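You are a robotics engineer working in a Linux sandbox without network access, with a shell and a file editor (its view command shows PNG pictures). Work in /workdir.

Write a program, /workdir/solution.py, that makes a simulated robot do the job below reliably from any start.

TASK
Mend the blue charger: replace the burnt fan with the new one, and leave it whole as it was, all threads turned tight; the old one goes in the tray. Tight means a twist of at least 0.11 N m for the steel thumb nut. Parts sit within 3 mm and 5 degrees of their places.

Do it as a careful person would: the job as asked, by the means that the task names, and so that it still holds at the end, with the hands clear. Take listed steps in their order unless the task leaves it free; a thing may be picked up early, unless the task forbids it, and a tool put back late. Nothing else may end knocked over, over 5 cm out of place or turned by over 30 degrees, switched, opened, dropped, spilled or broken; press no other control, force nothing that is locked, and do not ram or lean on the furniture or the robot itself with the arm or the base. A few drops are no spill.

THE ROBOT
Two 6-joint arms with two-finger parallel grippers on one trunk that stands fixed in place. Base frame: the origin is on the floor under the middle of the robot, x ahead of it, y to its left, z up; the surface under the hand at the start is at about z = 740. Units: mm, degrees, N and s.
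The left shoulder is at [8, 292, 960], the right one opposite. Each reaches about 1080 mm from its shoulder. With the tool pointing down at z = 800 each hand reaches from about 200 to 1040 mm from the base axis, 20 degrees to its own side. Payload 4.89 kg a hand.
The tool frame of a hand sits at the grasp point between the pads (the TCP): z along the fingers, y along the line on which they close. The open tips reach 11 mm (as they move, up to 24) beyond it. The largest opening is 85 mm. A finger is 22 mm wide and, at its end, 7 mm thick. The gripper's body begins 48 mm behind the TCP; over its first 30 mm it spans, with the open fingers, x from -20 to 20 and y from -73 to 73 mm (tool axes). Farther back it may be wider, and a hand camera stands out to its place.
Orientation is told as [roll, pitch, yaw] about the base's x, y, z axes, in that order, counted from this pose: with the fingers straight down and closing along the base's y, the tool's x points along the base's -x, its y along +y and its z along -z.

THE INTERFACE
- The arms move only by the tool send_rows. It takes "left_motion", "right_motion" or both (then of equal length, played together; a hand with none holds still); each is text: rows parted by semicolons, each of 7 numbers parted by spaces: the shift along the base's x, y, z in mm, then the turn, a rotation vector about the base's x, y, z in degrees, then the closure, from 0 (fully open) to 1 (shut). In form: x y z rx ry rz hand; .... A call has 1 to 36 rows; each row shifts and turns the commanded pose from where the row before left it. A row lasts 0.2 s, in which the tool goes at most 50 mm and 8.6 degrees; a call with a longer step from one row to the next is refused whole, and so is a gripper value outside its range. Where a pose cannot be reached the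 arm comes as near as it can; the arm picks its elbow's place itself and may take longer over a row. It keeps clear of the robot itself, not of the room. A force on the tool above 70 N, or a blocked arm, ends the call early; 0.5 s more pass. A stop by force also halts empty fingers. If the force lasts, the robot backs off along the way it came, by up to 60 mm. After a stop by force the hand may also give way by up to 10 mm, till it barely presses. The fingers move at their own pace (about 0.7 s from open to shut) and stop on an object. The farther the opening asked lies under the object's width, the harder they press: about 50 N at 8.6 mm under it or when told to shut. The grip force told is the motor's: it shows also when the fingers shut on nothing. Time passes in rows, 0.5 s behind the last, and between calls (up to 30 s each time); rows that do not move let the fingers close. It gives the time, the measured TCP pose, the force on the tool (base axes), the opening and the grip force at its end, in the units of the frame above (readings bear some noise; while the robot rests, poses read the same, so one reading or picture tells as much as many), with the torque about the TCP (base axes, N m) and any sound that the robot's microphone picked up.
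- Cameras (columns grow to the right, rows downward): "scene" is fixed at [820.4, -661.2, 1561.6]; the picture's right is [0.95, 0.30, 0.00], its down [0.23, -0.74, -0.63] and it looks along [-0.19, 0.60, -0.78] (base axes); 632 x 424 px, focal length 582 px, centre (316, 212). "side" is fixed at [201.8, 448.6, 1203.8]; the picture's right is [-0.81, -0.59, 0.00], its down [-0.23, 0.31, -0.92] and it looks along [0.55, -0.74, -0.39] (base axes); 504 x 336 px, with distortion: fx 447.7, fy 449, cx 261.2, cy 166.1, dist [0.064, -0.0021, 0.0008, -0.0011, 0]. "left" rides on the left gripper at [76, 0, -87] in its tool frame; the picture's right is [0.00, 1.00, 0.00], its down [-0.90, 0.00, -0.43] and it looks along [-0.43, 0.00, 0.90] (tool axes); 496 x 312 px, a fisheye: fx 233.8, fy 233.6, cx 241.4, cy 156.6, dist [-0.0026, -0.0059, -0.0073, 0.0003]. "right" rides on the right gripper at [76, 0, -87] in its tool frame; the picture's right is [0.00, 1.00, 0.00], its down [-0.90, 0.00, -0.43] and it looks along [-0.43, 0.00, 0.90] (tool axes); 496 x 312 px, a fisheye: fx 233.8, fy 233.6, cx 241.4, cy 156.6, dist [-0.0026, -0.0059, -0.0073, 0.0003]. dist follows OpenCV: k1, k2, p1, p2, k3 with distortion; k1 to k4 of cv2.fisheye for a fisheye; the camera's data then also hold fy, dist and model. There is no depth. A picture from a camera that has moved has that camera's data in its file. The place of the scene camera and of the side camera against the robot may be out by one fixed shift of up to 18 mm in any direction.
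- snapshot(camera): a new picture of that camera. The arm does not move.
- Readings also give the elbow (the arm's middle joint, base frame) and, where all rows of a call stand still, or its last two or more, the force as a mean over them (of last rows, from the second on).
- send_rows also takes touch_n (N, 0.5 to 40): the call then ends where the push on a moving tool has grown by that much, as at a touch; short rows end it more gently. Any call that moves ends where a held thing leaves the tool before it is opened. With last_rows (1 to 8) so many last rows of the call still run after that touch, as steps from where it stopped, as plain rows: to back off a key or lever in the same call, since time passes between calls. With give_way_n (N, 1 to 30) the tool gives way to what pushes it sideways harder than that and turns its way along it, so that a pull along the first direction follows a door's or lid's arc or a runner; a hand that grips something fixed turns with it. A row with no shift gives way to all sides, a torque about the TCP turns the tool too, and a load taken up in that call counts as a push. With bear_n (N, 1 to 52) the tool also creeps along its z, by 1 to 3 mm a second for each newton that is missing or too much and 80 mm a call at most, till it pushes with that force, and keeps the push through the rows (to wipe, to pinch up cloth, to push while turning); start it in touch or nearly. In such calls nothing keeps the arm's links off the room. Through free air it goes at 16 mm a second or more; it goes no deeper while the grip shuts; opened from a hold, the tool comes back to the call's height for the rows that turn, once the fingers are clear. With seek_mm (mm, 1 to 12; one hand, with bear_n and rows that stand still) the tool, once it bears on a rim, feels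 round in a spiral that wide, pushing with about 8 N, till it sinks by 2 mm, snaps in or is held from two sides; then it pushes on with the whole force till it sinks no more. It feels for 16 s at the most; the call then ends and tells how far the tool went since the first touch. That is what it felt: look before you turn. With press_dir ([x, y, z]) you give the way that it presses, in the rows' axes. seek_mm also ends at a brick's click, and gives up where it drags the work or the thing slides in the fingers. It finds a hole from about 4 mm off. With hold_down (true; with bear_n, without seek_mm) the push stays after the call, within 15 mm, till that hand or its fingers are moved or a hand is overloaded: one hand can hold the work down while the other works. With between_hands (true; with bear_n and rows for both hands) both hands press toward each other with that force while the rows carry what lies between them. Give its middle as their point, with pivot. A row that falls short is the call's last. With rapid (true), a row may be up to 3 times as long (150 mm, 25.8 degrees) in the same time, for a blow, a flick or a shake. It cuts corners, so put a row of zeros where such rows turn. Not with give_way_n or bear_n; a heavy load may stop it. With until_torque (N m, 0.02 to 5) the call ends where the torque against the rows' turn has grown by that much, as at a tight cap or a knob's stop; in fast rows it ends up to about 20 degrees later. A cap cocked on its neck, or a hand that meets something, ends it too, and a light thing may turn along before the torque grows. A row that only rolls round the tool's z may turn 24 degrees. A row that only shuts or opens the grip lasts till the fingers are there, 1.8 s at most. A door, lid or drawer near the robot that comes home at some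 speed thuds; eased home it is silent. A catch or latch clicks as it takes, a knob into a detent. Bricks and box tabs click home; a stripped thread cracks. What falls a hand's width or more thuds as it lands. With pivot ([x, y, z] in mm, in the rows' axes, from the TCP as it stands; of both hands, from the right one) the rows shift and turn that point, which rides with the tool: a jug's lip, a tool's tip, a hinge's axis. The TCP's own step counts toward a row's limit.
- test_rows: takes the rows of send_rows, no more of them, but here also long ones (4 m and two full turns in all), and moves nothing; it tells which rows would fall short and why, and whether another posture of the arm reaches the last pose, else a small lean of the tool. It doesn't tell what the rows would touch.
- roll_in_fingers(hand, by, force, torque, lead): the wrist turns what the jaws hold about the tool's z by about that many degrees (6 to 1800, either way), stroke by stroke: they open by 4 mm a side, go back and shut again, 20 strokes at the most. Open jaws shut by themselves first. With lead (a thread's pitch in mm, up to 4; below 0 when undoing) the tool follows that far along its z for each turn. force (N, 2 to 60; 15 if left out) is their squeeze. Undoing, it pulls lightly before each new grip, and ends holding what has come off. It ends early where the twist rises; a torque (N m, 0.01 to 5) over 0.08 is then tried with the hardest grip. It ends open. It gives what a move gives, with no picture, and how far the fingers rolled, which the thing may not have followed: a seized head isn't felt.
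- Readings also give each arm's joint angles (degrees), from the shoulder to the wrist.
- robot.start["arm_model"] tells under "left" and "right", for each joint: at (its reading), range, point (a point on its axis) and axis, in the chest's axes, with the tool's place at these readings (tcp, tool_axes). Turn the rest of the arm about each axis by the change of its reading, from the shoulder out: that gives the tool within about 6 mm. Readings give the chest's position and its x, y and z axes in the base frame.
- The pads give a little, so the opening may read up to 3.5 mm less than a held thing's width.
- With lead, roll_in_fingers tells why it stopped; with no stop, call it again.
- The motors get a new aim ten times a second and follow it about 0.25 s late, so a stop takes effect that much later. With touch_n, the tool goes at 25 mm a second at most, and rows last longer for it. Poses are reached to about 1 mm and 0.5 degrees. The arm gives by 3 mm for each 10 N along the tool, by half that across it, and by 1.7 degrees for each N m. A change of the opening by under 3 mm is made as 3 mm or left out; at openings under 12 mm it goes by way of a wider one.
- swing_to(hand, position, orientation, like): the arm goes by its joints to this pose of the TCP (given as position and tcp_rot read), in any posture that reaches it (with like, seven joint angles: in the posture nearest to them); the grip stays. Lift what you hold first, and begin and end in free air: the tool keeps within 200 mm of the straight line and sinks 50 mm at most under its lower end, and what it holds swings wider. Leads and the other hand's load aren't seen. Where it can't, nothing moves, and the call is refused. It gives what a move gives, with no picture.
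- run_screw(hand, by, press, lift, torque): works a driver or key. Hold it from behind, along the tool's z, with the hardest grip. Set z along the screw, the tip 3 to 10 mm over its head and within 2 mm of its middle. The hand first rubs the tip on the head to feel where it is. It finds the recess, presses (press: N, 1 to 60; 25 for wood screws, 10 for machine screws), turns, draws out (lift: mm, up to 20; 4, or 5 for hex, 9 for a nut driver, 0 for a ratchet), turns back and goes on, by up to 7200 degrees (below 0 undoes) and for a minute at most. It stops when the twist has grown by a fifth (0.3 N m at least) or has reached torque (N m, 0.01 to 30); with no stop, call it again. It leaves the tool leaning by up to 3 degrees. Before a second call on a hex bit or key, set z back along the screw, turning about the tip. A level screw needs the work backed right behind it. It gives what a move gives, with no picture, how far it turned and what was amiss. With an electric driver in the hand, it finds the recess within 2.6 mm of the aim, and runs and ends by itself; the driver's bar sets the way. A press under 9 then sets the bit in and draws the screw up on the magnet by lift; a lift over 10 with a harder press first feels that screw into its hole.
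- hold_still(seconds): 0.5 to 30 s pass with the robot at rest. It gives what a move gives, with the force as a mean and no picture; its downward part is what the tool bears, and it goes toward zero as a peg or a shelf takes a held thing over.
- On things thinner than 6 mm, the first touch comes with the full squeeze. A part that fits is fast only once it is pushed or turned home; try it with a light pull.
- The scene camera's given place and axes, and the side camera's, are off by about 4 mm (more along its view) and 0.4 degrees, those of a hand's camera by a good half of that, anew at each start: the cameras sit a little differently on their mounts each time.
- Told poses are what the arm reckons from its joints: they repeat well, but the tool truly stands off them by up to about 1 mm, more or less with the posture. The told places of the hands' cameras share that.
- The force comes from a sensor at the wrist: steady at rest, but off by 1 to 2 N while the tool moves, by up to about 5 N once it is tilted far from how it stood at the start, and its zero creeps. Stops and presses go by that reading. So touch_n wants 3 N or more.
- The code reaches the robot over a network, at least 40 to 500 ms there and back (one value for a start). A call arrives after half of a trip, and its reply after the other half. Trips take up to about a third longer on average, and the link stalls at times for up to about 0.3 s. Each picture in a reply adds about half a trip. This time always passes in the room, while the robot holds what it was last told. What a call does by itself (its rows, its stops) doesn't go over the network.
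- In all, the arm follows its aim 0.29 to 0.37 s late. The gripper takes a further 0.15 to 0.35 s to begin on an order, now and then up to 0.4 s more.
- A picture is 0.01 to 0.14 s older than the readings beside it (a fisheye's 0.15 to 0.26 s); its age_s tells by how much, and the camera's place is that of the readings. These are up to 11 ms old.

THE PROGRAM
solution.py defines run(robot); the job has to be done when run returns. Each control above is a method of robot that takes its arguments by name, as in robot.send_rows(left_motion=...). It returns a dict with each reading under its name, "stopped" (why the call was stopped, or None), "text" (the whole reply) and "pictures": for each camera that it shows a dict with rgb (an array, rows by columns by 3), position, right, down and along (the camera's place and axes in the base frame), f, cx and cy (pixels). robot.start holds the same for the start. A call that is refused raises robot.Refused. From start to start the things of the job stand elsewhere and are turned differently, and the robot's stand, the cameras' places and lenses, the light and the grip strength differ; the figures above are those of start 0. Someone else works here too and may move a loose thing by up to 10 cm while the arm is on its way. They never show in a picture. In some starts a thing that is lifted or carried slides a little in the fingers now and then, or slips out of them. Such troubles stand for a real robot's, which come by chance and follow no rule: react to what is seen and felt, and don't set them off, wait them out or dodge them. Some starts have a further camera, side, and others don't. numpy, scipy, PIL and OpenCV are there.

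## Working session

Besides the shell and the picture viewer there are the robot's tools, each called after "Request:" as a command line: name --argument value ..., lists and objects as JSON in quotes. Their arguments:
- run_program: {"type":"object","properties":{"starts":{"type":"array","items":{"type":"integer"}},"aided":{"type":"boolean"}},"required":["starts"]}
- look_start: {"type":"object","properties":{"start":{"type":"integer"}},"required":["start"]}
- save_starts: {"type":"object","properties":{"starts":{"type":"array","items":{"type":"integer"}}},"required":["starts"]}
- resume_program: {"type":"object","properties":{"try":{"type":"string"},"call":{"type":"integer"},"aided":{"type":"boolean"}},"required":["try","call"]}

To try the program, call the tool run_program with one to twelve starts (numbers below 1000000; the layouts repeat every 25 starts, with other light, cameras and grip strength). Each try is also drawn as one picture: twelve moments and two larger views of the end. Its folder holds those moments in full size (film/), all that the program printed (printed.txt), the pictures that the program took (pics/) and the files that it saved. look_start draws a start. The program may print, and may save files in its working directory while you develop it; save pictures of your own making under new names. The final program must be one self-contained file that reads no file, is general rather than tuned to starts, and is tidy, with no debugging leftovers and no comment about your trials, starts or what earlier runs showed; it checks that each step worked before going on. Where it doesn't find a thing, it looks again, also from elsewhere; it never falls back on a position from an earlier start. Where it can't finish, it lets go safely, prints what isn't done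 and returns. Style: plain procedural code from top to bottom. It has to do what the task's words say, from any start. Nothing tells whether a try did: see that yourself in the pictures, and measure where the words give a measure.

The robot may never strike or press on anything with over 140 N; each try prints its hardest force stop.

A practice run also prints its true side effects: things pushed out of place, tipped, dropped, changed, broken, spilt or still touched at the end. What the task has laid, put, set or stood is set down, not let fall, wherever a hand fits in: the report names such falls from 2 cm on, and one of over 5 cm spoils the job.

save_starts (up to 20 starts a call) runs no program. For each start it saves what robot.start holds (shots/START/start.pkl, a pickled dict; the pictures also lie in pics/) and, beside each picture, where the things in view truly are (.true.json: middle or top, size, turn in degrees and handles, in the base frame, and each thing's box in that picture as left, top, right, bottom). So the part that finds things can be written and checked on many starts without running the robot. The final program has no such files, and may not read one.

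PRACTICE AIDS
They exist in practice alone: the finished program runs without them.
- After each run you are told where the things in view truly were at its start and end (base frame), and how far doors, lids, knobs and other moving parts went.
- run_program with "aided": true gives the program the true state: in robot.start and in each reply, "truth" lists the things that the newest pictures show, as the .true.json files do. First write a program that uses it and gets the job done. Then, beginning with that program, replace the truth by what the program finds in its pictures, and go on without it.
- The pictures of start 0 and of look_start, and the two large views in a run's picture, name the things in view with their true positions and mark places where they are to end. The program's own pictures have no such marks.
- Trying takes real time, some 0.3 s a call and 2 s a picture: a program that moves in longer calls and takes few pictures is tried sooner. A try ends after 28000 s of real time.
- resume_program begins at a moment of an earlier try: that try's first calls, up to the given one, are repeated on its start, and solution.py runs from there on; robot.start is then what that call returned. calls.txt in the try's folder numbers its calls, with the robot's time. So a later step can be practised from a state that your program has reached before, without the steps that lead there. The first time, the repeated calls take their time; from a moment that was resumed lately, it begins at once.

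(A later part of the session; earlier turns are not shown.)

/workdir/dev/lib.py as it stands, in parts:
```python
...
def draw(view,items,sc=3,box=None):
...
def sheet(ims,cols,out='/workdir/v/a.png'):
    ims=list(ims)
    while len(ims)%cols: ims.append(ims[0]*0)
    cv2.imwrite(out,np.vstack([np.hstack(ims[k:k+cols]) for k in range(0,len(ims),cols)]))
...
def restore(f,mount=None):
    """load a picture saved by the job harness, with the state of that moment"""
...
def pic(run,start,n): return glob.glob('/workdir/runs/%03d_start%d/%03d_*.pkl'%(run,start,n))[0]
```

Request:
run_program --starts '[425,426,427,428,429,436]' --aided true

```text
start 425: the program ran to its end; ended at 1641 s after 800 calls; force stops 0; side effects: none; picture: runs/050_start425/film.png
truly, at the start (base frame, mm): blue charger middle [622.0, -146.0, 795.0], turned -86.0 degrees; new fan middle [823.0, -61.0, 754.0], turned -100.0 degrees; white dust filter middle [622.0, -146.0, 828.0], turned -86.0 degrees; grey finger guard middle [622.0, -146.0, 837.0], turned -86.0 degrees; steel thumb nut middle [595.0, -122.0, 848.0], turned -86.0 degrees; steel thumb nut middle [648.0, -169.0, 848.0], turned -86.0 degrees; burnt fan middle [622.0, -150.0, 810.0], turned -86.0 degrees; tray top [709.0, 40.0, 746.0], turned -90.0 degrees; brown return box right front ear middle [607.0, 250.0, 741.0], turned to -0.0 degrees (shut 90.0, open 0.0); silver finned converter middle [694.0, 161.0, 752.0], turned 3.0 degrees; brown return box right side middle [676.0, 250.0, 741.0], turned to 0.0 degrees (shut 90.0, open 0.0); brown return box wall top middle [585.0, 350.0, 741.0], turned to -0.0 degrees (shut 90.0, open 0.0); brown return box front wall middle [607.0, 350.0, 741.0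], turned to -0.0 degrees (shut 90.0, open 0.0); brown return box inner wall middle [563.0, 350.0, 741.0], turned to 0.0 degrees (shut 90.0, open 0.0); brown return box right back ear middle [743.0, 250.0, 741.0], turned to 0.0 degrees (shut 90.0, open 0.0); brown return box middle [676.0, 350.0, 741.0], turned -90.0 degrees
truly, at the end (base frame, mm): blue charger middle [622.0, -144.0, 795.0], turned -85.0 degrees; new fan middle [623.0, -149.0, 810.0], turned -84.0 degrees; white dust filter middle [622.0, -145.0, 828.0], turned -84.0 degrees; grey finger guard middle [622.0, -145.0, 837.0], turned -84.0 degrees; steel thumb nut middle [594.0, -122.0, 848.0], turned 19.0 degrees; steel thumb nut middle [649.0, -167.0, 848.0], turned 144.0 degrees; burnt fan middle [709.0, 40.0, 758.0], turned -90.0 degrees; tray top [709.0, 40.0, 746.0], turned -90.0 degrees; tray middle [709.0, 40.0, 754.0], turned -90.0 degrees; silver finned converter middle [694.0, 161.0, 752.0], turned 3.0 degrees; brown return box right side middle [676.0, 250.0, 741.0], turned to 0.0 degrees (shut 90.0, open 0.0); brown return box right back ear middle [743.0, 250.0, 741.0], turned to 0.0 degrees (shut 90.0, open 0.0); fan leaflet middle [1015.0, -146.0, 874.0], turned -93.0 degrees; brown return box left front ear middle [606.0, 451.0, 741.0], turned to -0.0 degrees (shut 90.0, open 0.0); brown return box right front ear middle [607.0, 250.0, 741.0], turned to -0.0 degrees (shut 90.0, open 0.0); brown return box inner wall middle [563.0, 350.0, 741.0], turned to 0.0 degrees (shut 90.0, open 0.0)
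truly, parts that move: brown return box right front ear turns from 90 (shut) to 0 (open) degrees: -0 at the start, -0 to -0 on the way, -0 at the end; brown return box right side turns from 90 (shut) to 0 (open) degrees: 0 at the start, 0 to 0 on the way, 0 at the end; brown return box wall top turns from 90 (shut) to 0 (open) degrees: -0 at the start, -0 to -0 on the way, -0 at the end; brown return box front wall turns from 90 (shut) to 0 (open) degrees: -0 at the start, -0 to -0 on the way, -0 at the end; brown return box inner wall turns from 90 (shut) to 0 (open) degrees: 0 at the start, 0 to 0 on the way, 0 at the end; brown return box right back ear turns from 90 (shut) to 0 (open) degrees: 0 at the start, 0 to 0 on the way, 0 at the end; brown return box left front ear turns from 90 (shut) to 0 (open) degrees: -0 at the start, -0 to -0 on the way, -0 at the end; brown return box left side turns from 90 (shut) to 0 (open) degrees: 0 at the start, 0 to 0 on the way, 0 at the end
Mishap: the nut 2 slipped out of the fingers.
Mishap: the new fan has moved.
Done: the new fan is in, both nuts are tight and the burnt fan is in the tray.

start 426: the program ran to its end; ended at 932 s after 493 calls; force stops 0; side effects: fr nut0 on the floor; picture: runs/050_start426/film.png
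truly, at the start (base frame, mm): blue charger middle [657.0, -105.0, 795.0], turned -97.0 degrees; new fan middle [596.0, -269.0, 754.0], turned 53.0 degrees; white dust filter middle [657.0, -105.0, 828.0], turned -97.0 degrees; grey finger guard middle [657.0, -105.0, 837.0], turned -97.0 degrees; steel thumb nut middle [636.0, -77.0, 848.0], turned -97.0 degrees; steel thumb nut middle [679.0, -133.0, 848.0], turned -97.0 degrees; burnt fan middle [657.0, -110.0, 810.0], turned -97.0 degrees; tray top [660.0, 90.0, 746.0], turned -90.0 degrees; silver finned converter middle [644.0, 210.0, 752.0], turned 3.0 degrees; brown return box right front ear middle [557.0, 300.0, 741.0], turned to -0.0 degrees (shut 90.0, open 0.0); brown return box right side middle [626.0, 299.0, 741.0], turned to 0.0 degrees (shut 90.0, open 0.0); tray middle [660.0, 90.0, 754.0], turned -90.0 degrees; brown return box right back ear middle [693.0, 300.0, 741.0], turned to 0.0 degrees (shut 90.0, open 0.0); brown return box wall top middle [535.0, 400.0, 741.0], turned to -0.0 degrees (shut 90.0, open 0.0); brown return box inner wall middle [513.0, 400.0, 741.0], turned to 0.0 degrees (shut 90.0, open 0.0); brown return box front wall middle [558.0, 400.0, 741.0], turned to -0.0 degrees (shut 90.0, open 0.0)
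truly, at the end (base frame, mm): blue charger middle [657.0, -105.0, 795.0], turned -97.0 degrees; new fan middle [657.0, -110.0, 810.0], turned -97.0 degrees; white dust filter middle [657.0, -106.0, 828.0], turned -97.0 degrees; grey finger guard middle [657.0, -106.0, 837.0], turned -97.0 degrees; steel thumb nut middle [309.0, 3.0, 8.0], turned 67.0 degrees; steel thumb nut middle [772.0, -160.0, 749.0], turned 26.0 degrees; burnt fan middle [659.0, 91.0, 758.0], turned -90.0 degrees; tray top [660.0, 90.0, 746.0], turned -90.0 degrees; brown return box inner wall middle [513.0, 400.0, 741.0], turned to 0.0 degrees (shut 90.0, open 0.0); brown return box left front ear middle [557.0, 500.0, 741.0], turned to -0.0 degrees (shut 90.0, open 0.0); brown return box wall top middle [535.0, 400.0, 741.0], turned to -0.0 degrees (shut 90.0, open 0.0); brown return box front wall middle [558.0, 400.0, 741.0], turned to -0.0 degrees (shut 90.0, open 0.0); brown return box left side middle [626.0, 501.0, 741.0], turned to 0.0 degrees (shut 90.0, open 0.0); brown return box middle [626.0, 400.0, 741.0], turned -90.0 degrees; brown return box right front ear middle [557.0, 300.0, 741.0], turned to -0.0 degrees (shut 90.0, open 0.0); brown return box left back ear middle [693.0, 500.0, 741.0], turned to 0.0 degrees (shut 90.0, open 0.0)
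truly, parts that move: brown return box right front ear turns from 90 (shut) to 0 (open) degrees: -0 at the start, -0 to -0 on the way, -0 at the end; brown return box right side turns from 90 (shut) to 0 (open) degrees: 0 at the start, 0 to 0 on the way, 0 at the end; brown return box right back ear turns from 90 (shut) to 0 (open) degrees: 0 at the start, 0 to 0 on the way, 0 at the end; brown return box wall top turns from 90 (shut) to 0 (open) degrees: -0 at the start, -0 to -0 on the way, -0 at the end; brown return box inner wall turns from 90 (shut) to 0 (open) degrees: 0 at the start, 0 to 0 on the way, 0 at the end; brown return box front wall turns from 90 (shut) to 0 (open) degrees: -0 at the start, -0 to -0 on the way, -0 at the end; brown return box left front ear turns from 90 (shut) to 0 (open) degrees: -0 at the start, -0 to -0 on the way, -0 at the end; brown return box left side turns from 90 (shut) to 0 (open) degrees: 0 at the start, 0 to 0 on the way, 0 at the end
Mishap: the nut 1 slipped out of the fingers.
Stopped: lost. Not done: screw the first nut tight, screw the second nut tight.

start 427: the program ran to its end; ended at 1318 s after 768 calls; force stops 0; side effects: none; picture: runs/050_start427/film.png
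truly, at the start (base frame, mm): blue charger middle [630.0, -51.0, 795.0], turned -77.0 degrees; new fan middle [794.0, -9.0, 754.0], turned 57.0 degrees; white dust filter middle [630.0, -51.0, 828.0], turned -77.0 degrees; grey finger guard middle [630.0, -51.0, 837.0], turned -77.0 degrees; steel thumb nut middle [600.0, -33.0, 848.0], turned -77.0 degrees; steel thumb nut middle [660.0, -70.0, 848.0], turned -77.0 degrees; burnt fan middle [631.0, -56.0, 810.0], turned -77.0 degrees; tray top [710.0, 190.0, 746.0], turned -90.0 degrees; tray middle [710.0, 190.0, 754.0], turned -90.0 degrees; silver finned converter middle [694.0, 310.0, 752.0], turned 3.0 degrees; brown return box right front ear middle [607.0, 400.0, 741.0], turned to -0.0 degrees (shut 90.0, open 0.0); brown return box right side middle [676.0, 399.0, 741.0], turned to 0.0 degrees (shut 90.0, open 0.0)
truly, at the end (base frame, mm): blue charger middle [624.0, -53.0, 795.0], turned -75.0 degrees; new fan middle [625.0, -58.0, 810.0], turned -76.0 degrees; white dust filter middle [624.0, -54.0, 828.0], turned -75.0 degrees; grey finger guard middle [623.0, -54.0, 837.0], turned -75.0 degrees; steel thumb nut middle [593.0, -35.0, 848.0], turned 179.0 degrees; steel thumb nut middle [654.0, -71.0, 848.0], turned 119.0 degrees; burnt fan middle [709.0, 190.0, 758.0], turned -90.0 degrees; tray top [709.0, 190.0, 746.0], turned -90.0 degrees; tray middle [709.0, 190.0, 754.0], turned -90.0 degrees; silver finned converter middle [694.0, 310.0, 752.0], turned 3.0 degrees; brown return box inner wall middle [563.0, 500.0, 741.0], turned to 0.0 degrees (shut 90.0, open 0.0); brown return box right side middle [676.0, 399.0, 741.0], turned to 0.0 degrees (shut 90.0, open 0.0); brown return box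 right back ear middle [743.0, 400.0, 741.0], turned to 0.0 degrees (shut 90.0, open 0.0); brown return box wall top middle [585.0, 500.0, 741.0], turned to -0.0 degrees (shut 90.0, open 0.0); brown return box front wall middle [608.0, 500.0, 741.0], turned to -0.0 degrees (shut 90.0, open 0.0); brown return box right front ear middle [607.0, 400.0, 741.0], turned to -0.0 degrees (shut 90.0, open 0.0)
truly, parts that move: brown return box right front ear turns from 90 (shut) to 0 (open) degrees: -0 at the start, -0 to -0 on the way, -0 at the end; brown return box right side turns from 90 (shut) to 0 (open) degrees: 0 at the start, 0 to 0 on the way, 0 at the end; brown return box inner wall turns from 90 (shut) to 0 (open) degrees: 0 at the start, 0 to 0 on the way, 0 at the end; brown return box wall top turns from 90 (shut) to 0 (open) degrees: -0 at the start, -0 to -0 on the way, -0 at the end; brown return box front wall turns from 90 (shut) to 0 (open) degrees: -0 at the start, -0 to -0 on the way, -0 at the end; brown return box left front ear turns from 90 (shut) to 0 (open) degrees: -0 at the start, -0 to -0 on the way, -0 at the end; brown return box left side turns from 90 (shut) to 0 (open) degrees: 0 at the start, 0 to 0 on the way, 0 at the end; brown return box right back ear turns from 90 (shut) to 0 (open) degrees: 0 at the start, 0 to 0 on the way, 0 at the end
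Mishap: the nut 2 has moved.
Mishap: the nut 2 slipped out of the fingers.
Mishap: the nut 2 slipped out of the fingers.
Done: the new fan is in, both nuts are tight and the burnt fan is in the tray.

start 428: the program ran to its end; ended at 832 s after 407 calls; force stops 0; side effects: none; picture: runs/050_start428/film.png
truly, at the start (base frame, mm): blue charger middle [738.0, -36.0, 795.0], turned -63.0 degrees; new fan middle [802.0, -217.0, 754.0], turned -68.0 degrees; white dust filter middle [738.0, -36.0, 828.0], turned -63.0 degrees; grey finger guard middle [738.0, -36.0, 837.0], turned -63.0 degrees; steel thumb nut middle [704.0, -25.0, 848.0], turned -63.0 degrees; steel thumb nut middle [772.0, -47.0, 848.0], turned -63.0 degrees; burnt fan middle [740.0, -40.0, 810.0], turned -63.0 degrees; tray top [809.0, 140.0, 746.0], turned -90.0 degrees; brown return box right front ear middle [706.0, 350.0, 741.0], turned to -0.0 degrees (shut 90.0, open 0.0); silver finned converter middle [794.0, 261.0, 752.0], turned 3.0 degrees; brown return box right side middle [776.0, 350.0, 741.0], turned to 0.0 degrees (shut 90.0, open 0.0); brown return box inner wall middle [663.0, 450.0, 741.0], turned to 0.0 degrees (shut 90.0, open 0.0); brown return box wall top middle [685.0, 450.0, 741.0], turned to -0.0 degrees (shut 90.0, open 0.0); brown return box front wall middle [707.0, 450.0, 741.0], turned to -0.0 degrees (shut 90.0, open 0.0); brown return box middle [776.0, 450.0, 741.0], turned -90.0 degrees; brown return box right back ear middle [843.0, 350.0, 741.0], turned to 0.0 degrees (shut 90.0, open 0.0)
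truly, at the end (base frame, mm): blue charger middle [737.0, -36.0, 795.0], turned -63.0 degrees; new fan middle [740.0, -39.0, 810.0], turned -63.0 degrees; white dust filter middle [738.0, -36.0, 828.0], turned -63.0 degrees; grey finger guard middle [738.0, -36.0, 837.0], turned -63.0 degrees; steel thumb nut middle [704.0, -25.0, 848.0], turned 126.0 degrees; steel thumb nut middle [771.0, -47.0, 848.0], turned -153.0 degrees; burnt fan middle [808.0, 140.0, 758.0], turned -91.0 degrees; tray top [809.0, 140.0, 746.0], turned -90.0 degrees; tray middle [809.0, 140.0, 754.0], turned -90.0 degrees; silver finned converter middle [794.0, 261.0, 752.0], turned 3.0 degrees; fan leaflet middle [1086.0, -27.0, 874.0], turned -105.0 degrees; brown return box right side middle [776.0, 350.0, 741.0], turned to 0.0 degrees (shut 90.0, open 0.0); brown return box right back ear middle [843.0, 350.0, 741.0], turned to 0.0 degrees (shut 90.0, open 0.0); brown return box right front ear middle [706.0, 350.0, 741.0], turned to -0.0 degrees (shut 90.0, open 0.0); brown return box right lid wing middle [909.0, 360.0, 741.0], turned to 0.0 degrees (shut 90.0, open 0.0); brown return box inner wall middle [663.0, 450.0, 741.0], turned to 0.0 degrees (shut 90.0, open 0.0)
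truly, parts that move: brown return box right front ear turns from 90 (shut) to 0 (open) degrees: -0 at the start, -0 to -0 on the way, -0 at the end; brown return box right side turns from 90 (shut) to 0 (open) degrees: 0 at the start, 0 to 0 on the way, 0 at the end; brown return box inner wall turns from 90 (shut) to 0 (open) degrees: 0 at the start, 0 to 0 on the way, 0 at the end; brown return box wall top turns from 90 (shut) to 0 (open) degrees: -0 at the start, -0 to -0 on the way, -0 at the end; brown return box front wall turns from 90 (shut) to 0 (open) degrees: -0 at the start, -0 to -0 on the way, -0 at the end; brown return box right back ear turns from 90 (shut) to 0 (open) degrees: 0 at the start, 0 to 0 on the way, 0 at the end; brown return box left front ear turns from 90 (shut) to 0 (open) degrees: -0 at the start, -0 to -0 on the way, -0 at the end; brown return box right lid wing turns from 90 (shut) to 0 (open) degrees: 0 at the start, 0 to 0 on the way, 0 at the end
Mishap: the nut 1 slipped out of the fingers.
Done: the new fan is in, both nuts are tight and the burnt fan is in the tray.

start 429: the program ran to its end; ended at 1384 s after 728 calls; force stops 0; side effects: none; picture: runs/050_start429/film.png
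truly, at the start (base frame, mm): blue charger middle [852.0, -175.0, 795.0], turned -28.0 degrees; new fan middle [738.0, -354.0, 754.0], turned 158.0 degrees; white dust filter middle [852.0, -175.0, 828.0], turned -28.0 degrees; grey finger guard middle [852.0, -175.0, 837.0], turned -28.0 degrees; steel thumb nut middle [818.0, -186.0, 848.0], turned -28.0 degrees; steel thumb nut middle [886.0, -165.0, 848.0], turned -28.0 degrees; burnt fan middle [856.0, -178.0, 810.0], turned -28.0 degrees; tray top [760.0, -10.0, 746.0], turned -90.0 degrees; brown return box right front ear middle [657.0, 200.0, 741.0], turned to -0.0 degrees (shut 90.0, open 0.0); silver finned converter middle [744.0, 110.0, 752.0], turned 3.0 degrees; brown return box right side middle [726.0, 199.0, 741.0], turned to 0.0 degrees (shut 90.0, open 0.0); brown return box inner wall middle [613.0, 300.0, 741.0], turned to 0.0 degrees (shut 90.0, open 0.0); brown return box wall top middle [635.0, 300.0, 741.0], turned to -0.0 degrees (shut 90.0, open 0.0); brown return box front wall middle [658.0, 300.0, 741.0], turned to -0.0 degrees (shut 90.0, open 0.0); tray middle [760.0, -10.0, 754.0], turned -90.0 degrees
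truly, at the end (base frame, mm): blue charger middle [852.0, -176.0, 795.0], turned -28.0 degrees; new fan middle [856.0, -178.0, 810.0], turned -27.0 degrees; white dust filter middle [852.0, -176.0, 828.0], turned -27.0 degrees; grey finger guard middle [852.0, -176.0, 837.0], turned -27.0 degrees; steel thumb nut middle [818.0, -186.0, 848.0], turned -4.0 degrees; steel thumb nut middle [886.0, -165.0, 848.0], turned -81.0 degrees; burnt fan middle [760.0, -10.0, 758.0], turned 90.0 degrees; tray top [760.0, -10.0, 746.0], turned -90.0 degrees; tray middle [760.0, -10.0, 754.0], turned -90.0 degrees; silver finned converter middle [744.0, 110.0, 752.0], turned 3.0 degrees; brown return box right back ear middle [793.0, 200.0, 741.0], turned to 0.0 degrees (shut 90.0, open 0.0); brown return box right lid wing middle [859.0, 210.0, 741.0], turned to 0.0 degrees (shut 90.0, open 0.0); brown return box right side middle [726.0, 199.0, 741.0], turned to 0.0 degrees (shut 90.0, open 0.0); brown return box right front ear middle [657.0, 200.0, 741.0], turned to -0.0 degrees (shut 90.0, open 0.0); fan leaflet middle [1102.0, -187.0, 874.0], turned -99.0 degrees; brown return box left front ear middle [657.0, 400.0, 741.0], turned to -0.0 degrees (shut 90.0, open 0.0)
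truly, parts that move: brown return box right front ear turns from 90 (shut) to 0 (open) degrees: -0 at the start, -0 to -0 on the way, -0 at the end; brown return box right side turns from 90 (shut) to 0 (open) degrees: 0 at the start, 0 to 0 on the way, 0 at the end; brown return box inner wall turns from 90 (shut) to 0 (open) degrees: 0 at the start, 0 to 0 on the way, 0 at the end; brown return box wall top turns from 90 (shut) to 0 (open) degrees: -0 at the start, -0 to -0 on the way, -0 at the end; brown return box front wall turns from 90 (shut) to 0 (open) degrees: -0 at the start, -0 to -0 on the way, -0 at the end; brown return box left front ear turns from 90 (shut) to 0 (open) degrees: -0 at the start, -0 to -0 on the way, -0 at the end; brown return box left side turns from 90 (shut) to 0 (open) degrees: 0 at the start, 0 to 0 on the way, 0 at the end; brown return box right back ear turns from 90 (shut) to 0 (open) degrees: 0 at the start, 0 to 0 on the way, 0 at the end
Mishap: the nut 1 slipped out of the fingers.
Mishap: the nut 2 slipped out of the fingers.
Mishap: the fingers met something beside the nut 2.
Mishap: the hand could not reach its aim.
Done: the new fan is in, both nuts are tight and the burnt fan is in the tray.

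start 436: the program ran to its end; ended at 559 s after 313 calls; force stops 0; side effects: none; picture: runs/050_start436/film.png
truly, at the start (base frame, mm): blue charger middle [849.0, -62.0, 795.0], turned -118.0 degrees; new fan middle [909.0, -224.0, 754.0], turned 82.0 degrees; white dust filter middle [849.0, -62.0, 828.0], turned -118.0 degrees; grey finger guard middle [849.0, -62.0, 837.0], turned -118.0 degrees; steel thumb nut middle [838.0, -28.0, 848.0], turned -118.0 degrees; steel thumb nut middle [859.0, -95.0, 848.0], turned -118.0 degrees; burnt fan middle [846.0, -66.0, 810.0], turned -118.0 degrees; tray top [860.0, 140.0, 746.0], turned -90.0 degrees; brown return box right front ear middle [757.0, 350.0, 741.0], turned to -0.0 degrees (shut 90.0, open 0.0); brown return box inner wall middle [713.0, 450.0, 741.0], turned to 0.0 degrees (shut 90.0, open 0.0); brown return box wall top middle [735.0, 450.0, 741.0], turned to -0.0 degrees (shut 90.0, open 0.0); silver finned converter middle [844.0, 260.0, 752.0], turned 3.0 degrees; brown return box right side middle [826.0, 349.0, 741.0], turned to 0.0 degrees (shut 90.0, open 0.0); brown return box front wall middle [758.0, 450.0, 741.0], turned to -0.0 degrees (shut 90.0, open 0.0); brown return box middle [826.0, 450.0, 741.0], turned -90.0 degrees; brown return box right back ear middle [893.0, 350.0, 741.0], turned to 0.0 degrees (shut 90.0, open 0.0)
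truly, at the end (base frame, mm): blue charger middle [849.0, -62.0, 795.0], turned -118.0 degrees; new fan middle [909.0, -224.0, 754.0], turned 82.0 degrees; white dust filter middle [850.0, -60.0, 849.0], turned -115.0 degrees; grey finger guard middle [851.0, -58.0, 858.0], turned -113.0 degrees; steel thumb nut middle [761.0, 10.0, 749.0], turned -180.0 degrees; steel thumb nut middle [840.0, -123.0, 805.0], turned -81.0 degrees; burnt fan middle [847.0, -65.0, 810.0], turned -118.0 degrees; tray top [860.0, 140.0, 746.0], turned -90.0 degrees; tray middle [860.0, 140.0, 754.0], turned -90.0 degrees; fan leaflet middle [1208.0, -37.0, 874.0], turned -91.0 degrees; brown return box inner wall middle [713.0, 450.0, 741.0], turned to 0.0 degrees (shut 90.0, open 0.0); silver finned converter middle [844.0, 260.0, 752.0], turned 3.0 degrees; brown return box wall top middle [735.0, 450.0, 741.0], turned to -0.0 degrees (shut 90.0, open 0.0)
truly, parts that move: brown return box right front ear turns from 90 (shut) to 0 (open) degrees: -0 at the start, -0 to -0 on the way, -0 at the end; brown return box inner wall turns from 90 (shut) to 0 (open) degrees: 0 at the start, 0 to 0 on the way, 0 at the end; brown return box wall top turns from 90 (shut) to 0 (open) degrees: -0 at the start, -0 to -0 on the way, -0 at the end; brown return box right side turns from 90 (shut) to 0 (open) degrees: 0 at the start, 0 to 0 on the way, 0 at the end; brown return box front wall turns from 90 (shut) to 0 (open) degrees: -0 at the start, -0 to -0 on the way, -0 at the end; brown return box right back ear turns from 90 (shut) to 0 (open) degrees: 0 at the start, 0 to 0 on the way, 0 at the end; brown return box right lid wing turns from 90 (shut) to 0 (open) degrees: 0 at the start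, 0 to 0 on the way, 0 at the end
Mishap: the nut 2 slipped out of the fingers.
Mishap: the fingers met something beside the nut 2.
Mishap: the fingers met something beside the nut 2.
Mishap: the top of the charger does not look as it should.
Mishap: the top of the charger does not look as it should.
Mishap: the top of the charger does not look as it should.
Mishap: the top of the charger does not look as it should.
Mishap: the top of the charger does not look as it should.
Mishap: the top of the charger does not look as it should.
Mishap: the top of the charger does not look as it should.
Mishap: the top of the charger does not look as it should.
Mishap: the top of the charger does not look as it should.
Mishap: the top of the charger does not look as it should.
Mishap: the top of the charger does not look as it should.
Mishap: the top of the charger does not look as it should.
Mishap: the top of the charger does not look as it should.
Stopped: too much went wrong. Not done: put the burnt fan in the tray, fit the new fan, put the filter back, put the guard back, screw the first nut tight, screw the second nut tight.
```

```bash
cd /workdir/dev; cp bak/final_049.py /tmp/keep.py; for s in 425 426 427 429 436; do echo == $s; grep -E 'CHAOS|Mishap|Stopped|!!|fetch|nut_at|nut at|speck|down nut' ../runs/050_start$s/log.txt | cut -c1-215 | head -34; done
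```

```text
== 425
 165s c63 p12 CHAOS kinds ('nut',)
 181s c70 p14 down nut 1 True (740.0 -149.5 742.1 | 161.0) 742.11
 302s c115 p16 CHAOS drop nut 2 (740.0 -221.0 904.7 | 155.7) [([740.0, -151.0, 749.0], 44.0, 0), ([694.0, -223.0, 749.0], -69.0, 180)]
 302s c115 p16 PRINT Mishap: the nut 2 slipped out of the fingers.
 352s c140 p25 speck [617.5 -75.  798. ] 0.29
 385s c159 p33 speck [615. -75. 798.] 0.34
 419s c178 p41 speck [630.  -72.5 798. ] 0.34
 451s c197 p49 speck [617.5 -97.5 798. ] 0.32
 512s c235 p65 speck [ 695.  -222.5  742. ] 0.30
 545s c256 p73 CHAOS found nut 2 (692.0 -222.5 742.0 | 0.0) 0.00 truth [([740.0, -151.0, 749.0], 44.0, 0), ([694.0, -223.0, 749.0], -69.0, 180)]
 545s c256 p73 fetch nut 2 (695.7 -224.6 766.1 | 150.0) 0.00 (4.3 0.0 -24.1 | -150.0) (0, 0.0) 19.77 2.46
 588s c273 p73 down nut 2 True (720.1 -279.5 742.9 | 0.6) 742.86
 633s c297 p82 speck [ 720. -280.  742.] 0.78
 666s c318 p90 CHAOS found nut 2 (719.5 -279.5 756.0 | 180.0) 180.00 truth [([740.0, -151.0, 749.0], 44.0, 0), ([720.0, -280.0, 749.0], -72.0, 180)]
 666s c318 p90 fetch nut 2 (727.1 -275.1 768.5 | -150.0) 30.00 (1.4 0.0 -15.2 | -33.7) (90, 60.0) -44.46 26.13
 698s c330 p90 down nut 2 True (780.1 -270.6 754.2 | -178.9) 746.36
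 739s c354 p99 speck [ 780.  -262.5  742. ] 0.75
 771s c375 p107 CHAOS found nut 2 (779.0 -271.5 749.9 | 180.0) 90.00 truth [([740.0, -151.0, 749.0], 44.0, 0), ([780.0, -264.0, 749.0], 0.0, 90)]
 771s c375 p107 CHAOS end grip forced 344
 771s c375 p107 fetch nut 2 (779.0 -264.5 766.1 | -0.0) 0.00 (0.0 0.0 -24.1 | 90.0) (0, 0.0) 81.00 31.79
 813s c392 p107 down nut 2 True (800.0 -209.5 741.7 | 86.0) 741.67
 854s c416 p116 speck [ 800. -210.  742.] 0.73
 887s c437 p124 CHAOS found nut 2 (800.5 -217.5 749.9 | 90.0) 90.00 truth [([740.0, -151.0, 749.0], 44.0, 0), ([801.0, -211.0, 749.0], -3.0, 90)]
 887s c437 p124 fetch nut 2 (800.5 -200.3 768.5 | -90.0) 20.00 (9.8 0.0 -23.3 | -180.0) (0, 62.0) 6.78 23.81
 921s c449 p124 down nut 2 True (810.1 -149.7 743.1 | 100.2) 742.56
 960s c473 p133 speck [ 810. -150.  742.] 0.76
 993s c494 p141 CHAOS found nut 2 (809.5 -149.0 742.0 | 90.0) 0.00 truth [([740.0, -151.0, 749.0], 44.0, 0), ([810.0, -150.0, 749.0], 25.0, 0)]
1115s c555 p154 PRINT Mishap: the new fan has moved.
1163s c582 p163 CHAOS found new fan (787.5 -93.1 741.7 | -100.0) 0.14 truth [([788.0, -98.0, 754.0], -100.0, 0)]
== 426
 158s c65 p12 CHAOS kinds ('nut',)
 172s c72 p14 down nut 1 True (549.9 -10.0 741.9 | 178.2) 741.88
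 305s c123 p18 down nut 2 True (770.7 -160.1 740.8 | 159.8) 740.77
 518s c234 p39 !! None stopped in row 2 (right hand): it sank and bears again, or is held from two sides; the commanded pose is now the measured one [656.9, -105.7, 842.0] [0.7, 0.8, 0.9] 60.00
 545s c253 p42 CHAOS drop nut 1 (554.8 -22.4 906.8 | 30.6) [([309.0, 3.0, 8.0], 67.0, 90), ([772.0, -160.0, 749.0], 26.0, 0)]
 545s c253 p42 PRINT Mishap: the nut 1 slipped out of the fingers.
 587s c278 p51 speck [600.  50. 746.] 0.30
 616s c297 p59 speck [ 587.5 -332.5  742. ] 0.31
 647s c316 p67 speck [ 525.  -332.5  742. ] 0.30
 677s c335 p75 speck [602.5  40.  746. ] 0.28
 707s c354 p83 speck [662.5 -60.  798. ] 0.31
 737s c373 p91 speck [602.5  40.  746. ] 0.30
 765s c392 p99 speck [685. -45. 798.] 0.28
 796s c411 p107 speck [715.  -92.5 742. ] 0.22
 828s c430 p115 speck [600.  45. 746.] 0.33
 858s c449 p123 speck [652.5 -30.  798. ] 0.29
 888s c468 p131 speck [ 602.5 -130.   798. ] 0.35
 920s c487 p139 speck [ 597.5 -170.   798. ] 0.29
 928s c491 p139 CHAOS lost nut 1 [([309.0, 3.0, 8.0], 67.0, 90), ([772.0, -160.0, 749.0], 26.0, 0)]
 928s c491 p139 PRINT Stopped: lost. Not done: screw the first nut tight, screw the second nut tight.
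== 427
 131s c56 p12 CHAOS kinds ('nut',)
 144s c63 p14 down nut 1 True (760.1 -110.2 741.1 | 164.1) 741.05
 285s c132 p18 down nut 2 True (709.8 79.9 742.0 | 178.1) 742.02
 671s c343 p47 PRINT Mishap: the nut 2 has moved.
 706s c368 p56 speck [660.   97.5 742. ] 0.72
 731s c389 p64 CHAOS found nut 2 (659.0 97.5 742.0 | 180.0) 0.00 truth [([593.0, -35.0, 848.0], 180.0, 0), ([659.0, 98.0, 749.0], 79.0, 0)]
 749s c403 p65 CHAOS drop nut 2 (658.8 98.5 877.7 | -90.2) [([593.0, -35.0, 848.0], 180.0, 0), ([648.0, 88.0, 750.0], 161.0, 90)]
 749s c403 p65 PRINT Mishap: the nut 2 slipped out of the fingers.
 783s c428 p74 speck [647.5  87.5 742. ] 0.76
 808s c449 p82 CHAOS found nut 2 (650.8 95.4 749.9 | -24.0) 90.00 truth [([593.0, -35.0, 848.0], 180.0, 0), ([648.0, 88.0, 750.0], 161.0, 90)]
 808s c449 p82 CHAOS end grip forced 344
 808s c449 p82 fetch nut 2 (639.5 92.8 768.5 | -24.0) 20.00 (-0.3 0.0 -28.1 | -90.0) (0, -20.0) 76.29 15.14
 840s c466 p82 down nut 2 True (589.8 119.7 742.6 | -104.5) 742.56
 870s c490 p91 speck [590.  117.5 742. ] 0.77
 894s c511 p99 CHAOS found nut 2 (591.0 127.3 749.9 | -102.0) 90.00 truth [([593.0, -35.0, 848.0], 180.0, 0), ([590.0, 120.0, 749.0], 165.0, 90)]
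 894s c511 p99 fetch nut 2 (589.5 120.5 766.1 | -102.0) 0.00 (-7.0 0.0 -16.2 | 0.0) (90, 0.0) -24.00 34.38
 918s c523 p99 down nut 2 True (590.6 180.0 750.4 | -39.5) 742.47
 948s c547 p108 speck [587.5 172.5 742. ] 0.77
 972s c568 p116 CHAOS found nut 2 (590.3 179.9 749.9 | -24.0) 90.00 truth [([593.0, -35.0, 848.0], 180.0, 0), ([588.0, 173.0, 750.0], 159.0, 90)]
 972s c568 p116 fetch nut 2 (583.4 164.2 768.5 | 66.0) 20.00 (9.8 0.0 -23.3 | -90.0) (0, 62.0) 6.78 21.19
1000s c578 p116 !! None stopped in row 24 (right hand): the held thing left the tool; the commanded pose is now the measured one [776.4, 66.3, 826.6] [-0.7, 0.2, -1.0] 0.00
1000s c578 p116 PRINT Mishap: the nut 2 slipped out of the fingers.
1034s c603 p125 speck [842.5  42.5 742. ] 0.73
1059s c624 p133 CHAOS found nut 2 (833.2 45.0 749.9 | -12.0) 90.00 truth [([593.0, -35.0, 848.0], 180.0, 0), ([841.0, 44.0, 750.0], 77.0, 90)]
1059s c624 p133 fetch nut 2 (849.9 41.4 768.5 | 168.0) 20.00 (9.8 0.0 -23.3 | -180.0) (0, 62.0) 6.78 9.42
1101s c640 p133 down nut 2 True (819.6 -89.9 746.3 | 104.3) 745.76
1132s c664 p142 speck [822.5 -92.5 742. ] 0.78
1156s c685 p150 CHAOS found nut 2 (820.0 -93.5 742.0 | 90.0) 0.00 truth [([593.0, -35.0, 848.0], 180.0, 0), ([820.0, -93.0, 749.0], -172.0, 0)]
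== 429
 163s c71 p12 CHAOS kinds ('nut',)
 168s c77 p12 CHAOS drop nut 1 (797.4 -206.4 904.5 | 141.6) [([704.0, -259.0, 750.0], 118.0, 90), ([886.0, -165.0, 848.0], -28.0, 0)]
 168s c77 p12 PRINT Mishap: the nut 1 slipped out of the fingers.
 212s c102 p21 speck [ 702.5 -260.   742. ] 0.68
 240s c123 p29 CHAOS found nut 1 (710.4 -256.2 749.9 | -4.9) 90.00 truth [([704.0, -259.0, 750.0], 118.0, 90), ([886.0, -165.0, 848.0], -28.0, 0)]
 240s c123 p29 CHAOS end grip forced 344
 240s c123 p29 fetch nut 1 (704.0 -259.0 766.1 | -66.0) 0.00 (0.0 0.0 -24.1 | -90.0) (0, 0.0) 81.00 24.92
 275s c140 p29 down nut 1 True (690.4 -250.2 741.8 | -176.3) 741.76
 312s c164 p38 speck [ 690.  -252.5  742. ] 0.73
 340s c185 p46 CHAOS found nut 1 (698.0 -249.8 749.9 | -174.0) 90.00 truth [([690.0, -250.0, 749.0], 93.0, 90), ([886.0, -165.0, 848.0], -28.0, 0)]
 340s c185 p46 fetch nut 1 (680.9 -251.6 768.5 | 6.0) 20.00 (9.8 0.0 -23.3 | -180.0) (0, 62.0) 6.78 55.31
 380s c201 p46 down nut 1 True (659.8 -169.7 742.9 | 100.9) 742.36
 417s c225 p55 speck [ 660. -170.  742.] 0.78
 446s c246 p63 CHAOS found nut 1 (659.5 -169.0 742.0 | 90.0) 0.00 truth [([659.0, -169.0, 749.0], -64.0, 0), ([886.0, -165.0, 848.0], -28.0, 0)]
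 555s c289 p65 CHAOS drop nut 2 (856.2 -284.0 904.3 | 103.9) [([659.0, -169.0, 749.0], -64.0, 0), ([853.0, -262.0, 749.0], 36.0, 52)]
 555s c289 p65 PRINT Mishap: the nut 2 slipped out of the fingers.
 598s c314 p74 speck [ 855.  -262.5  742. ] 0.45
 626s c335 p82 CHAOS found nut 2 (847.8 -258.1 745.3 | -36.0) 56.00 truth [([659.0, -169.0, 749.0], -64.0, 0), ([853.0, -262.0, 749.0], 36.0, 52)]
 626s c335 p82 fetch nut 2 (857.3 -274.3 772.7 | -3.5) 39.55 (4.0 0.0 -33.0 | -31.6) (0, -20.0) 1.05 0.74
 649s c346 p82 PRINT Mishap: the fingers met something beside the nut 2.
 659s c350 p82 PRINT Mishap: the hand could not reach its aim.
 696s c376 p91 speck [ 852.5 -262.5  742. ] 0.43
 725s c397 p99 CHAOS found nut 2 (847.8 -258.1 745.3 | -36.0) 56.00 truth [([659.0, -169.0, 749.0], -64.0, 0), ([853.0, -262.0, 749.0], 36.0, 52)]
 725s c397 p99 fetch nut 2 (847.0 -270.5 771.8 | 158.6) 25.66 (7.1 0.0 -28.4 | 130.9) (0, 60.0) -1.99 1.02
 778s c416 p99 down nut 2 True (848.3 -370.1 742.7 | 53.9) 742.65
 816s c440 p108 speck [ 850. -370.  742.] 0.76
 845s c461 p116 CHAOS found nut 2 (848.0 -368.5 742.0 | 90.0) 0.00 truth [([659.0, -169.0, 749.0], -64.0, 0), ([848.0, -368.0, 749.0], 124.0, 0)]
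== 436
 142s c59 p12 CHAOS kinds ('nut',)
 161s c66 p14 down nut 1 True (760.7 10.1 741.0 | -27.4) 741.02
 280s c119 p16 CHAOS drop nut 2 (828.0 -120.5 904.6 | 147.6) [([761.0, 10.0, 749.0], -180.0, 0), ([840.0, -123.0, 805.0], -81.0, 180)]
 280s c119 p16 PRINT Mishap: the nut 2 slipped out of the fingers.
 322s c144 p25 speck [ 840.  -122.5  798. ] 1.12
 349s c165 p33 CHAOS found nut 2 (840.0 -122.5 812.0 | 180.0) 180.00 truth [([761.0, 10.0, 749.0], -180.0, 0), ([840.0, -123.0, 805.0], -81.0, 180)]
 349s c165 p33 fetch nut 2 (840.0 -114.1 826.0 | -90.0) 30.00 (0.3 0.0 -16.4 | -90.0) (90, 60.0) -48.11 1.86
 370s c176 p33 PRINT Mishap: the fingers met something beside the nut 2.
 407s c201 p42 speck [ 840.  -122.5  798. ] 1.16
 436s c222 p50 CHAOS found nut 2 (840.0 -122.5 812.0 | 180.0) 180.00 truth [([761.0, 10.0, 749.0], -180.0, 0), ([840.0, -123.0, 805.0], -81.0, 180)]
 436s c222 p50 fetch nut 2 (831.6 -122.5 826.0 | 0.0) 30.00 (0.3 0.0 -16.4 | 180.0) (90, 60.0) -48.11 2.02
 462s c233 p50 PRINT Mishap: the fingers met something beside the nut 2.
 475s c239 p51 PRINT Mishap: the top of the charger does not look as it should.
 482s c245 p52 PRINT Mishap: the top of the charger does not look as it should.
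 490s c251 p53 PRINT Mishap: the top of the charger does not look as it should.
 496s c257 p54 PRINT Mishap: the top of the charger does not look as it should.
 504s c263 p55 PRINT Mishap: the top of the charger does not look as it should.
 510s c269 p56 PRINT Mishap: the top of the charger does not look as it should.
 516s c275 p57 PRINT Mishap: the top of the charger does not look as it should.
 523s c281 p58 PRINT Mishap: the top of the charger does not look as it should.
 530s c287 p59 PRINT Mishap: the top of the charger does not look as it should.
 536s c293 p60 PRINT Mishap: the top of the charger does not look as it should.
 543s c299 p61 PRINT Mishap: the top of the charger does not look as it should.
 549s c305 p62 PRINT Mishap: the top of the charger does not look as it should.
 556s c311 p63 PRINT Mishap: the top of the charger does not look as it should.
 556s c311 p63 PRINT Stopped: too much went wrong. Not done: put the burnt fan in the tray, fit the new fan, put the filter back, put the guard back, screw the first nut tight, screw the second nut tight.
```

```bash
cd /workdir/dev; sed -n '/CHAOS drop/,/482s/p' ../runs/050_start436/log.txt | cut -c1-200; sed -n '165,180p;222,240p' ../runs/050_start436/calls.txt | tr '\n' ';'; python3 - <<'E'
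from lib import *
ims=[]
for n in (26,29,43,46,51,52):
    v=restore(pic(50,436,n)); ims.append(draw(v,[],sc=2,box=(90,0,420,312)))
sheet(ims,3)
E
```

```text
 280s c119 p16 CHAOS drop nut 2 (828.0 -120.5 904.6 | 147.6) [([761.0, 10.0, 749.0], -180.0, 0), ([840.0, -123.0, 805.0], -81.0, 180)]
 280s c119 p16 PRINT Mishap: the nut 2 slipped out of the fingers.
 288s c122 p16 NEXT nut 2 None {'nut 2'}
 297s c125 p17 measure charger (848.6 -61.3 798.0 | -118.1) 0.98 1.00
 297s c125 p17 stack guard (848.8 -61.2 798.0 | -118.0) 0.96
 297s c125 p17 nut there nut 2 (25.7 24.3 43.0 | 0.0) 0.30
 322s c144 p25 speck [ 840.  -122.5  798. ] 1.12
 349s c163 p33 nut fit (840.0 -122.5 812.0 | 180.0) 180.00 0.96
 349s c163 p33 located nut 2 (840.0 -122.5 812.0 | 180.0) 180.00
 349s c165 p33 CHAOS found nut 2 (840.0 -122.5 812.0 | 180.0) 180.00 truth [([761.0, 10.0, 749.0], -180.0, 0), ([840.0, -123.0, 805.0], -81.0, 180)]
 349s c165 p33 fetch nut 2 (840.0 -114.1 826.0 | -90.0) 30.00 (0.3 0.0 -16.4 | -90.0) (90, 60.0) -48.11 1.86
 370s c176 p33 PRINT Mishap: the fingers met something beside the nut 2.
 378s c179 p33 NEXT nut 2 None {'nut 2'}
 382s c182 p34 measure charger (848.5 -61.2 798.0 | -118.1) 0.98 1.00
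 382s c182 p34 stack guard (848.7 -61.1 798.0 | -117.7) 0.96
 382s c182 p34 nut there nut 2 (25.7 24.3 43.5 | 0.0) 0.26
 407s c201 p42 speck [ 840.  -122.5  798. ] 1.16
 436s c220 p50 nut fit (840.0 -122.5 812.0 | 180.0) 180.00 0.95
 436s c220 p50 located nut 2 (840.0 -122.5 812.0 | 180.0) 180.00
 436s c222 p50 CHAOS found nut 2 (840.0 -122.5 812.0 | 180.0) 180.00 truth [([761.0, 10.0, 749.0], -180.0, 0), ([840.0, -123.0, 805.0], -81.0, 180)]
 436s c222 p50 fetch nut 2 (831.6 -122.5 826.0 | 0.0) 30.00 (0.3 0.0 -16.4 | 180.0) (90, 60.0) -48.11 2.02
 462s c233 p50 PRINT Mishap: the fingers met something beside the nut 2.
 470s c236 p50 NEXT nut 2 None {'nut 2'}
 475s c239 p51 measure charger (848.5 -61.2 798.0 | -118.1) 0.98 1.00
 475s c239 p51 stack guard (846.5 -59.3 798.0 | -120.4) 0.21
 475s c239 p51 PRINT Mishap: the top of the charger does not look as it should.
 480s c242 p51 NEXT nut 2 None {'nut 2'}
 482s c245 p52 measure charger (848.5 -61.4 798.0 | -118.1) 0.98 1.00
165 351.5 s snapshot;166 354.4 s send_rows;167 355.7 s send_rows;168 358.2 s send_rows;169 359.8 s send_rows;170 361.1 s send_rows;171 362.4 s send_rows;172 363.7 s send_rows;173 365.0 s send_rows;174 366.3 s send_rows;175 367.6 s send_rows;176 370.5 s send_rows;177 372.0 s send_rows;178 376.5 s send_rows;179 378.1 s send_rows;180 380.2 s send_rows;222 438.2 s snapshot;223 441.5 s send_rows;224 442.8 s send_rows;225 447.5 s send_rows;226 449.1 s send_rows;227 450.4 s send_rows;228 451.7 s send_rows;229 453.0 s send_rows;230 454.3 s send_rows;231 455.6 s send_rows;232 456.9 s send_rows;233 461.8 s send_rows;234 463.3 s send_rows;235 468.4 s send_rows;236 469.7 s send_rows;237 474.1 s send_rows;238 475.4 s send_rows;239 475.6 s snapshot;240 477.5 s send_rows;
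```

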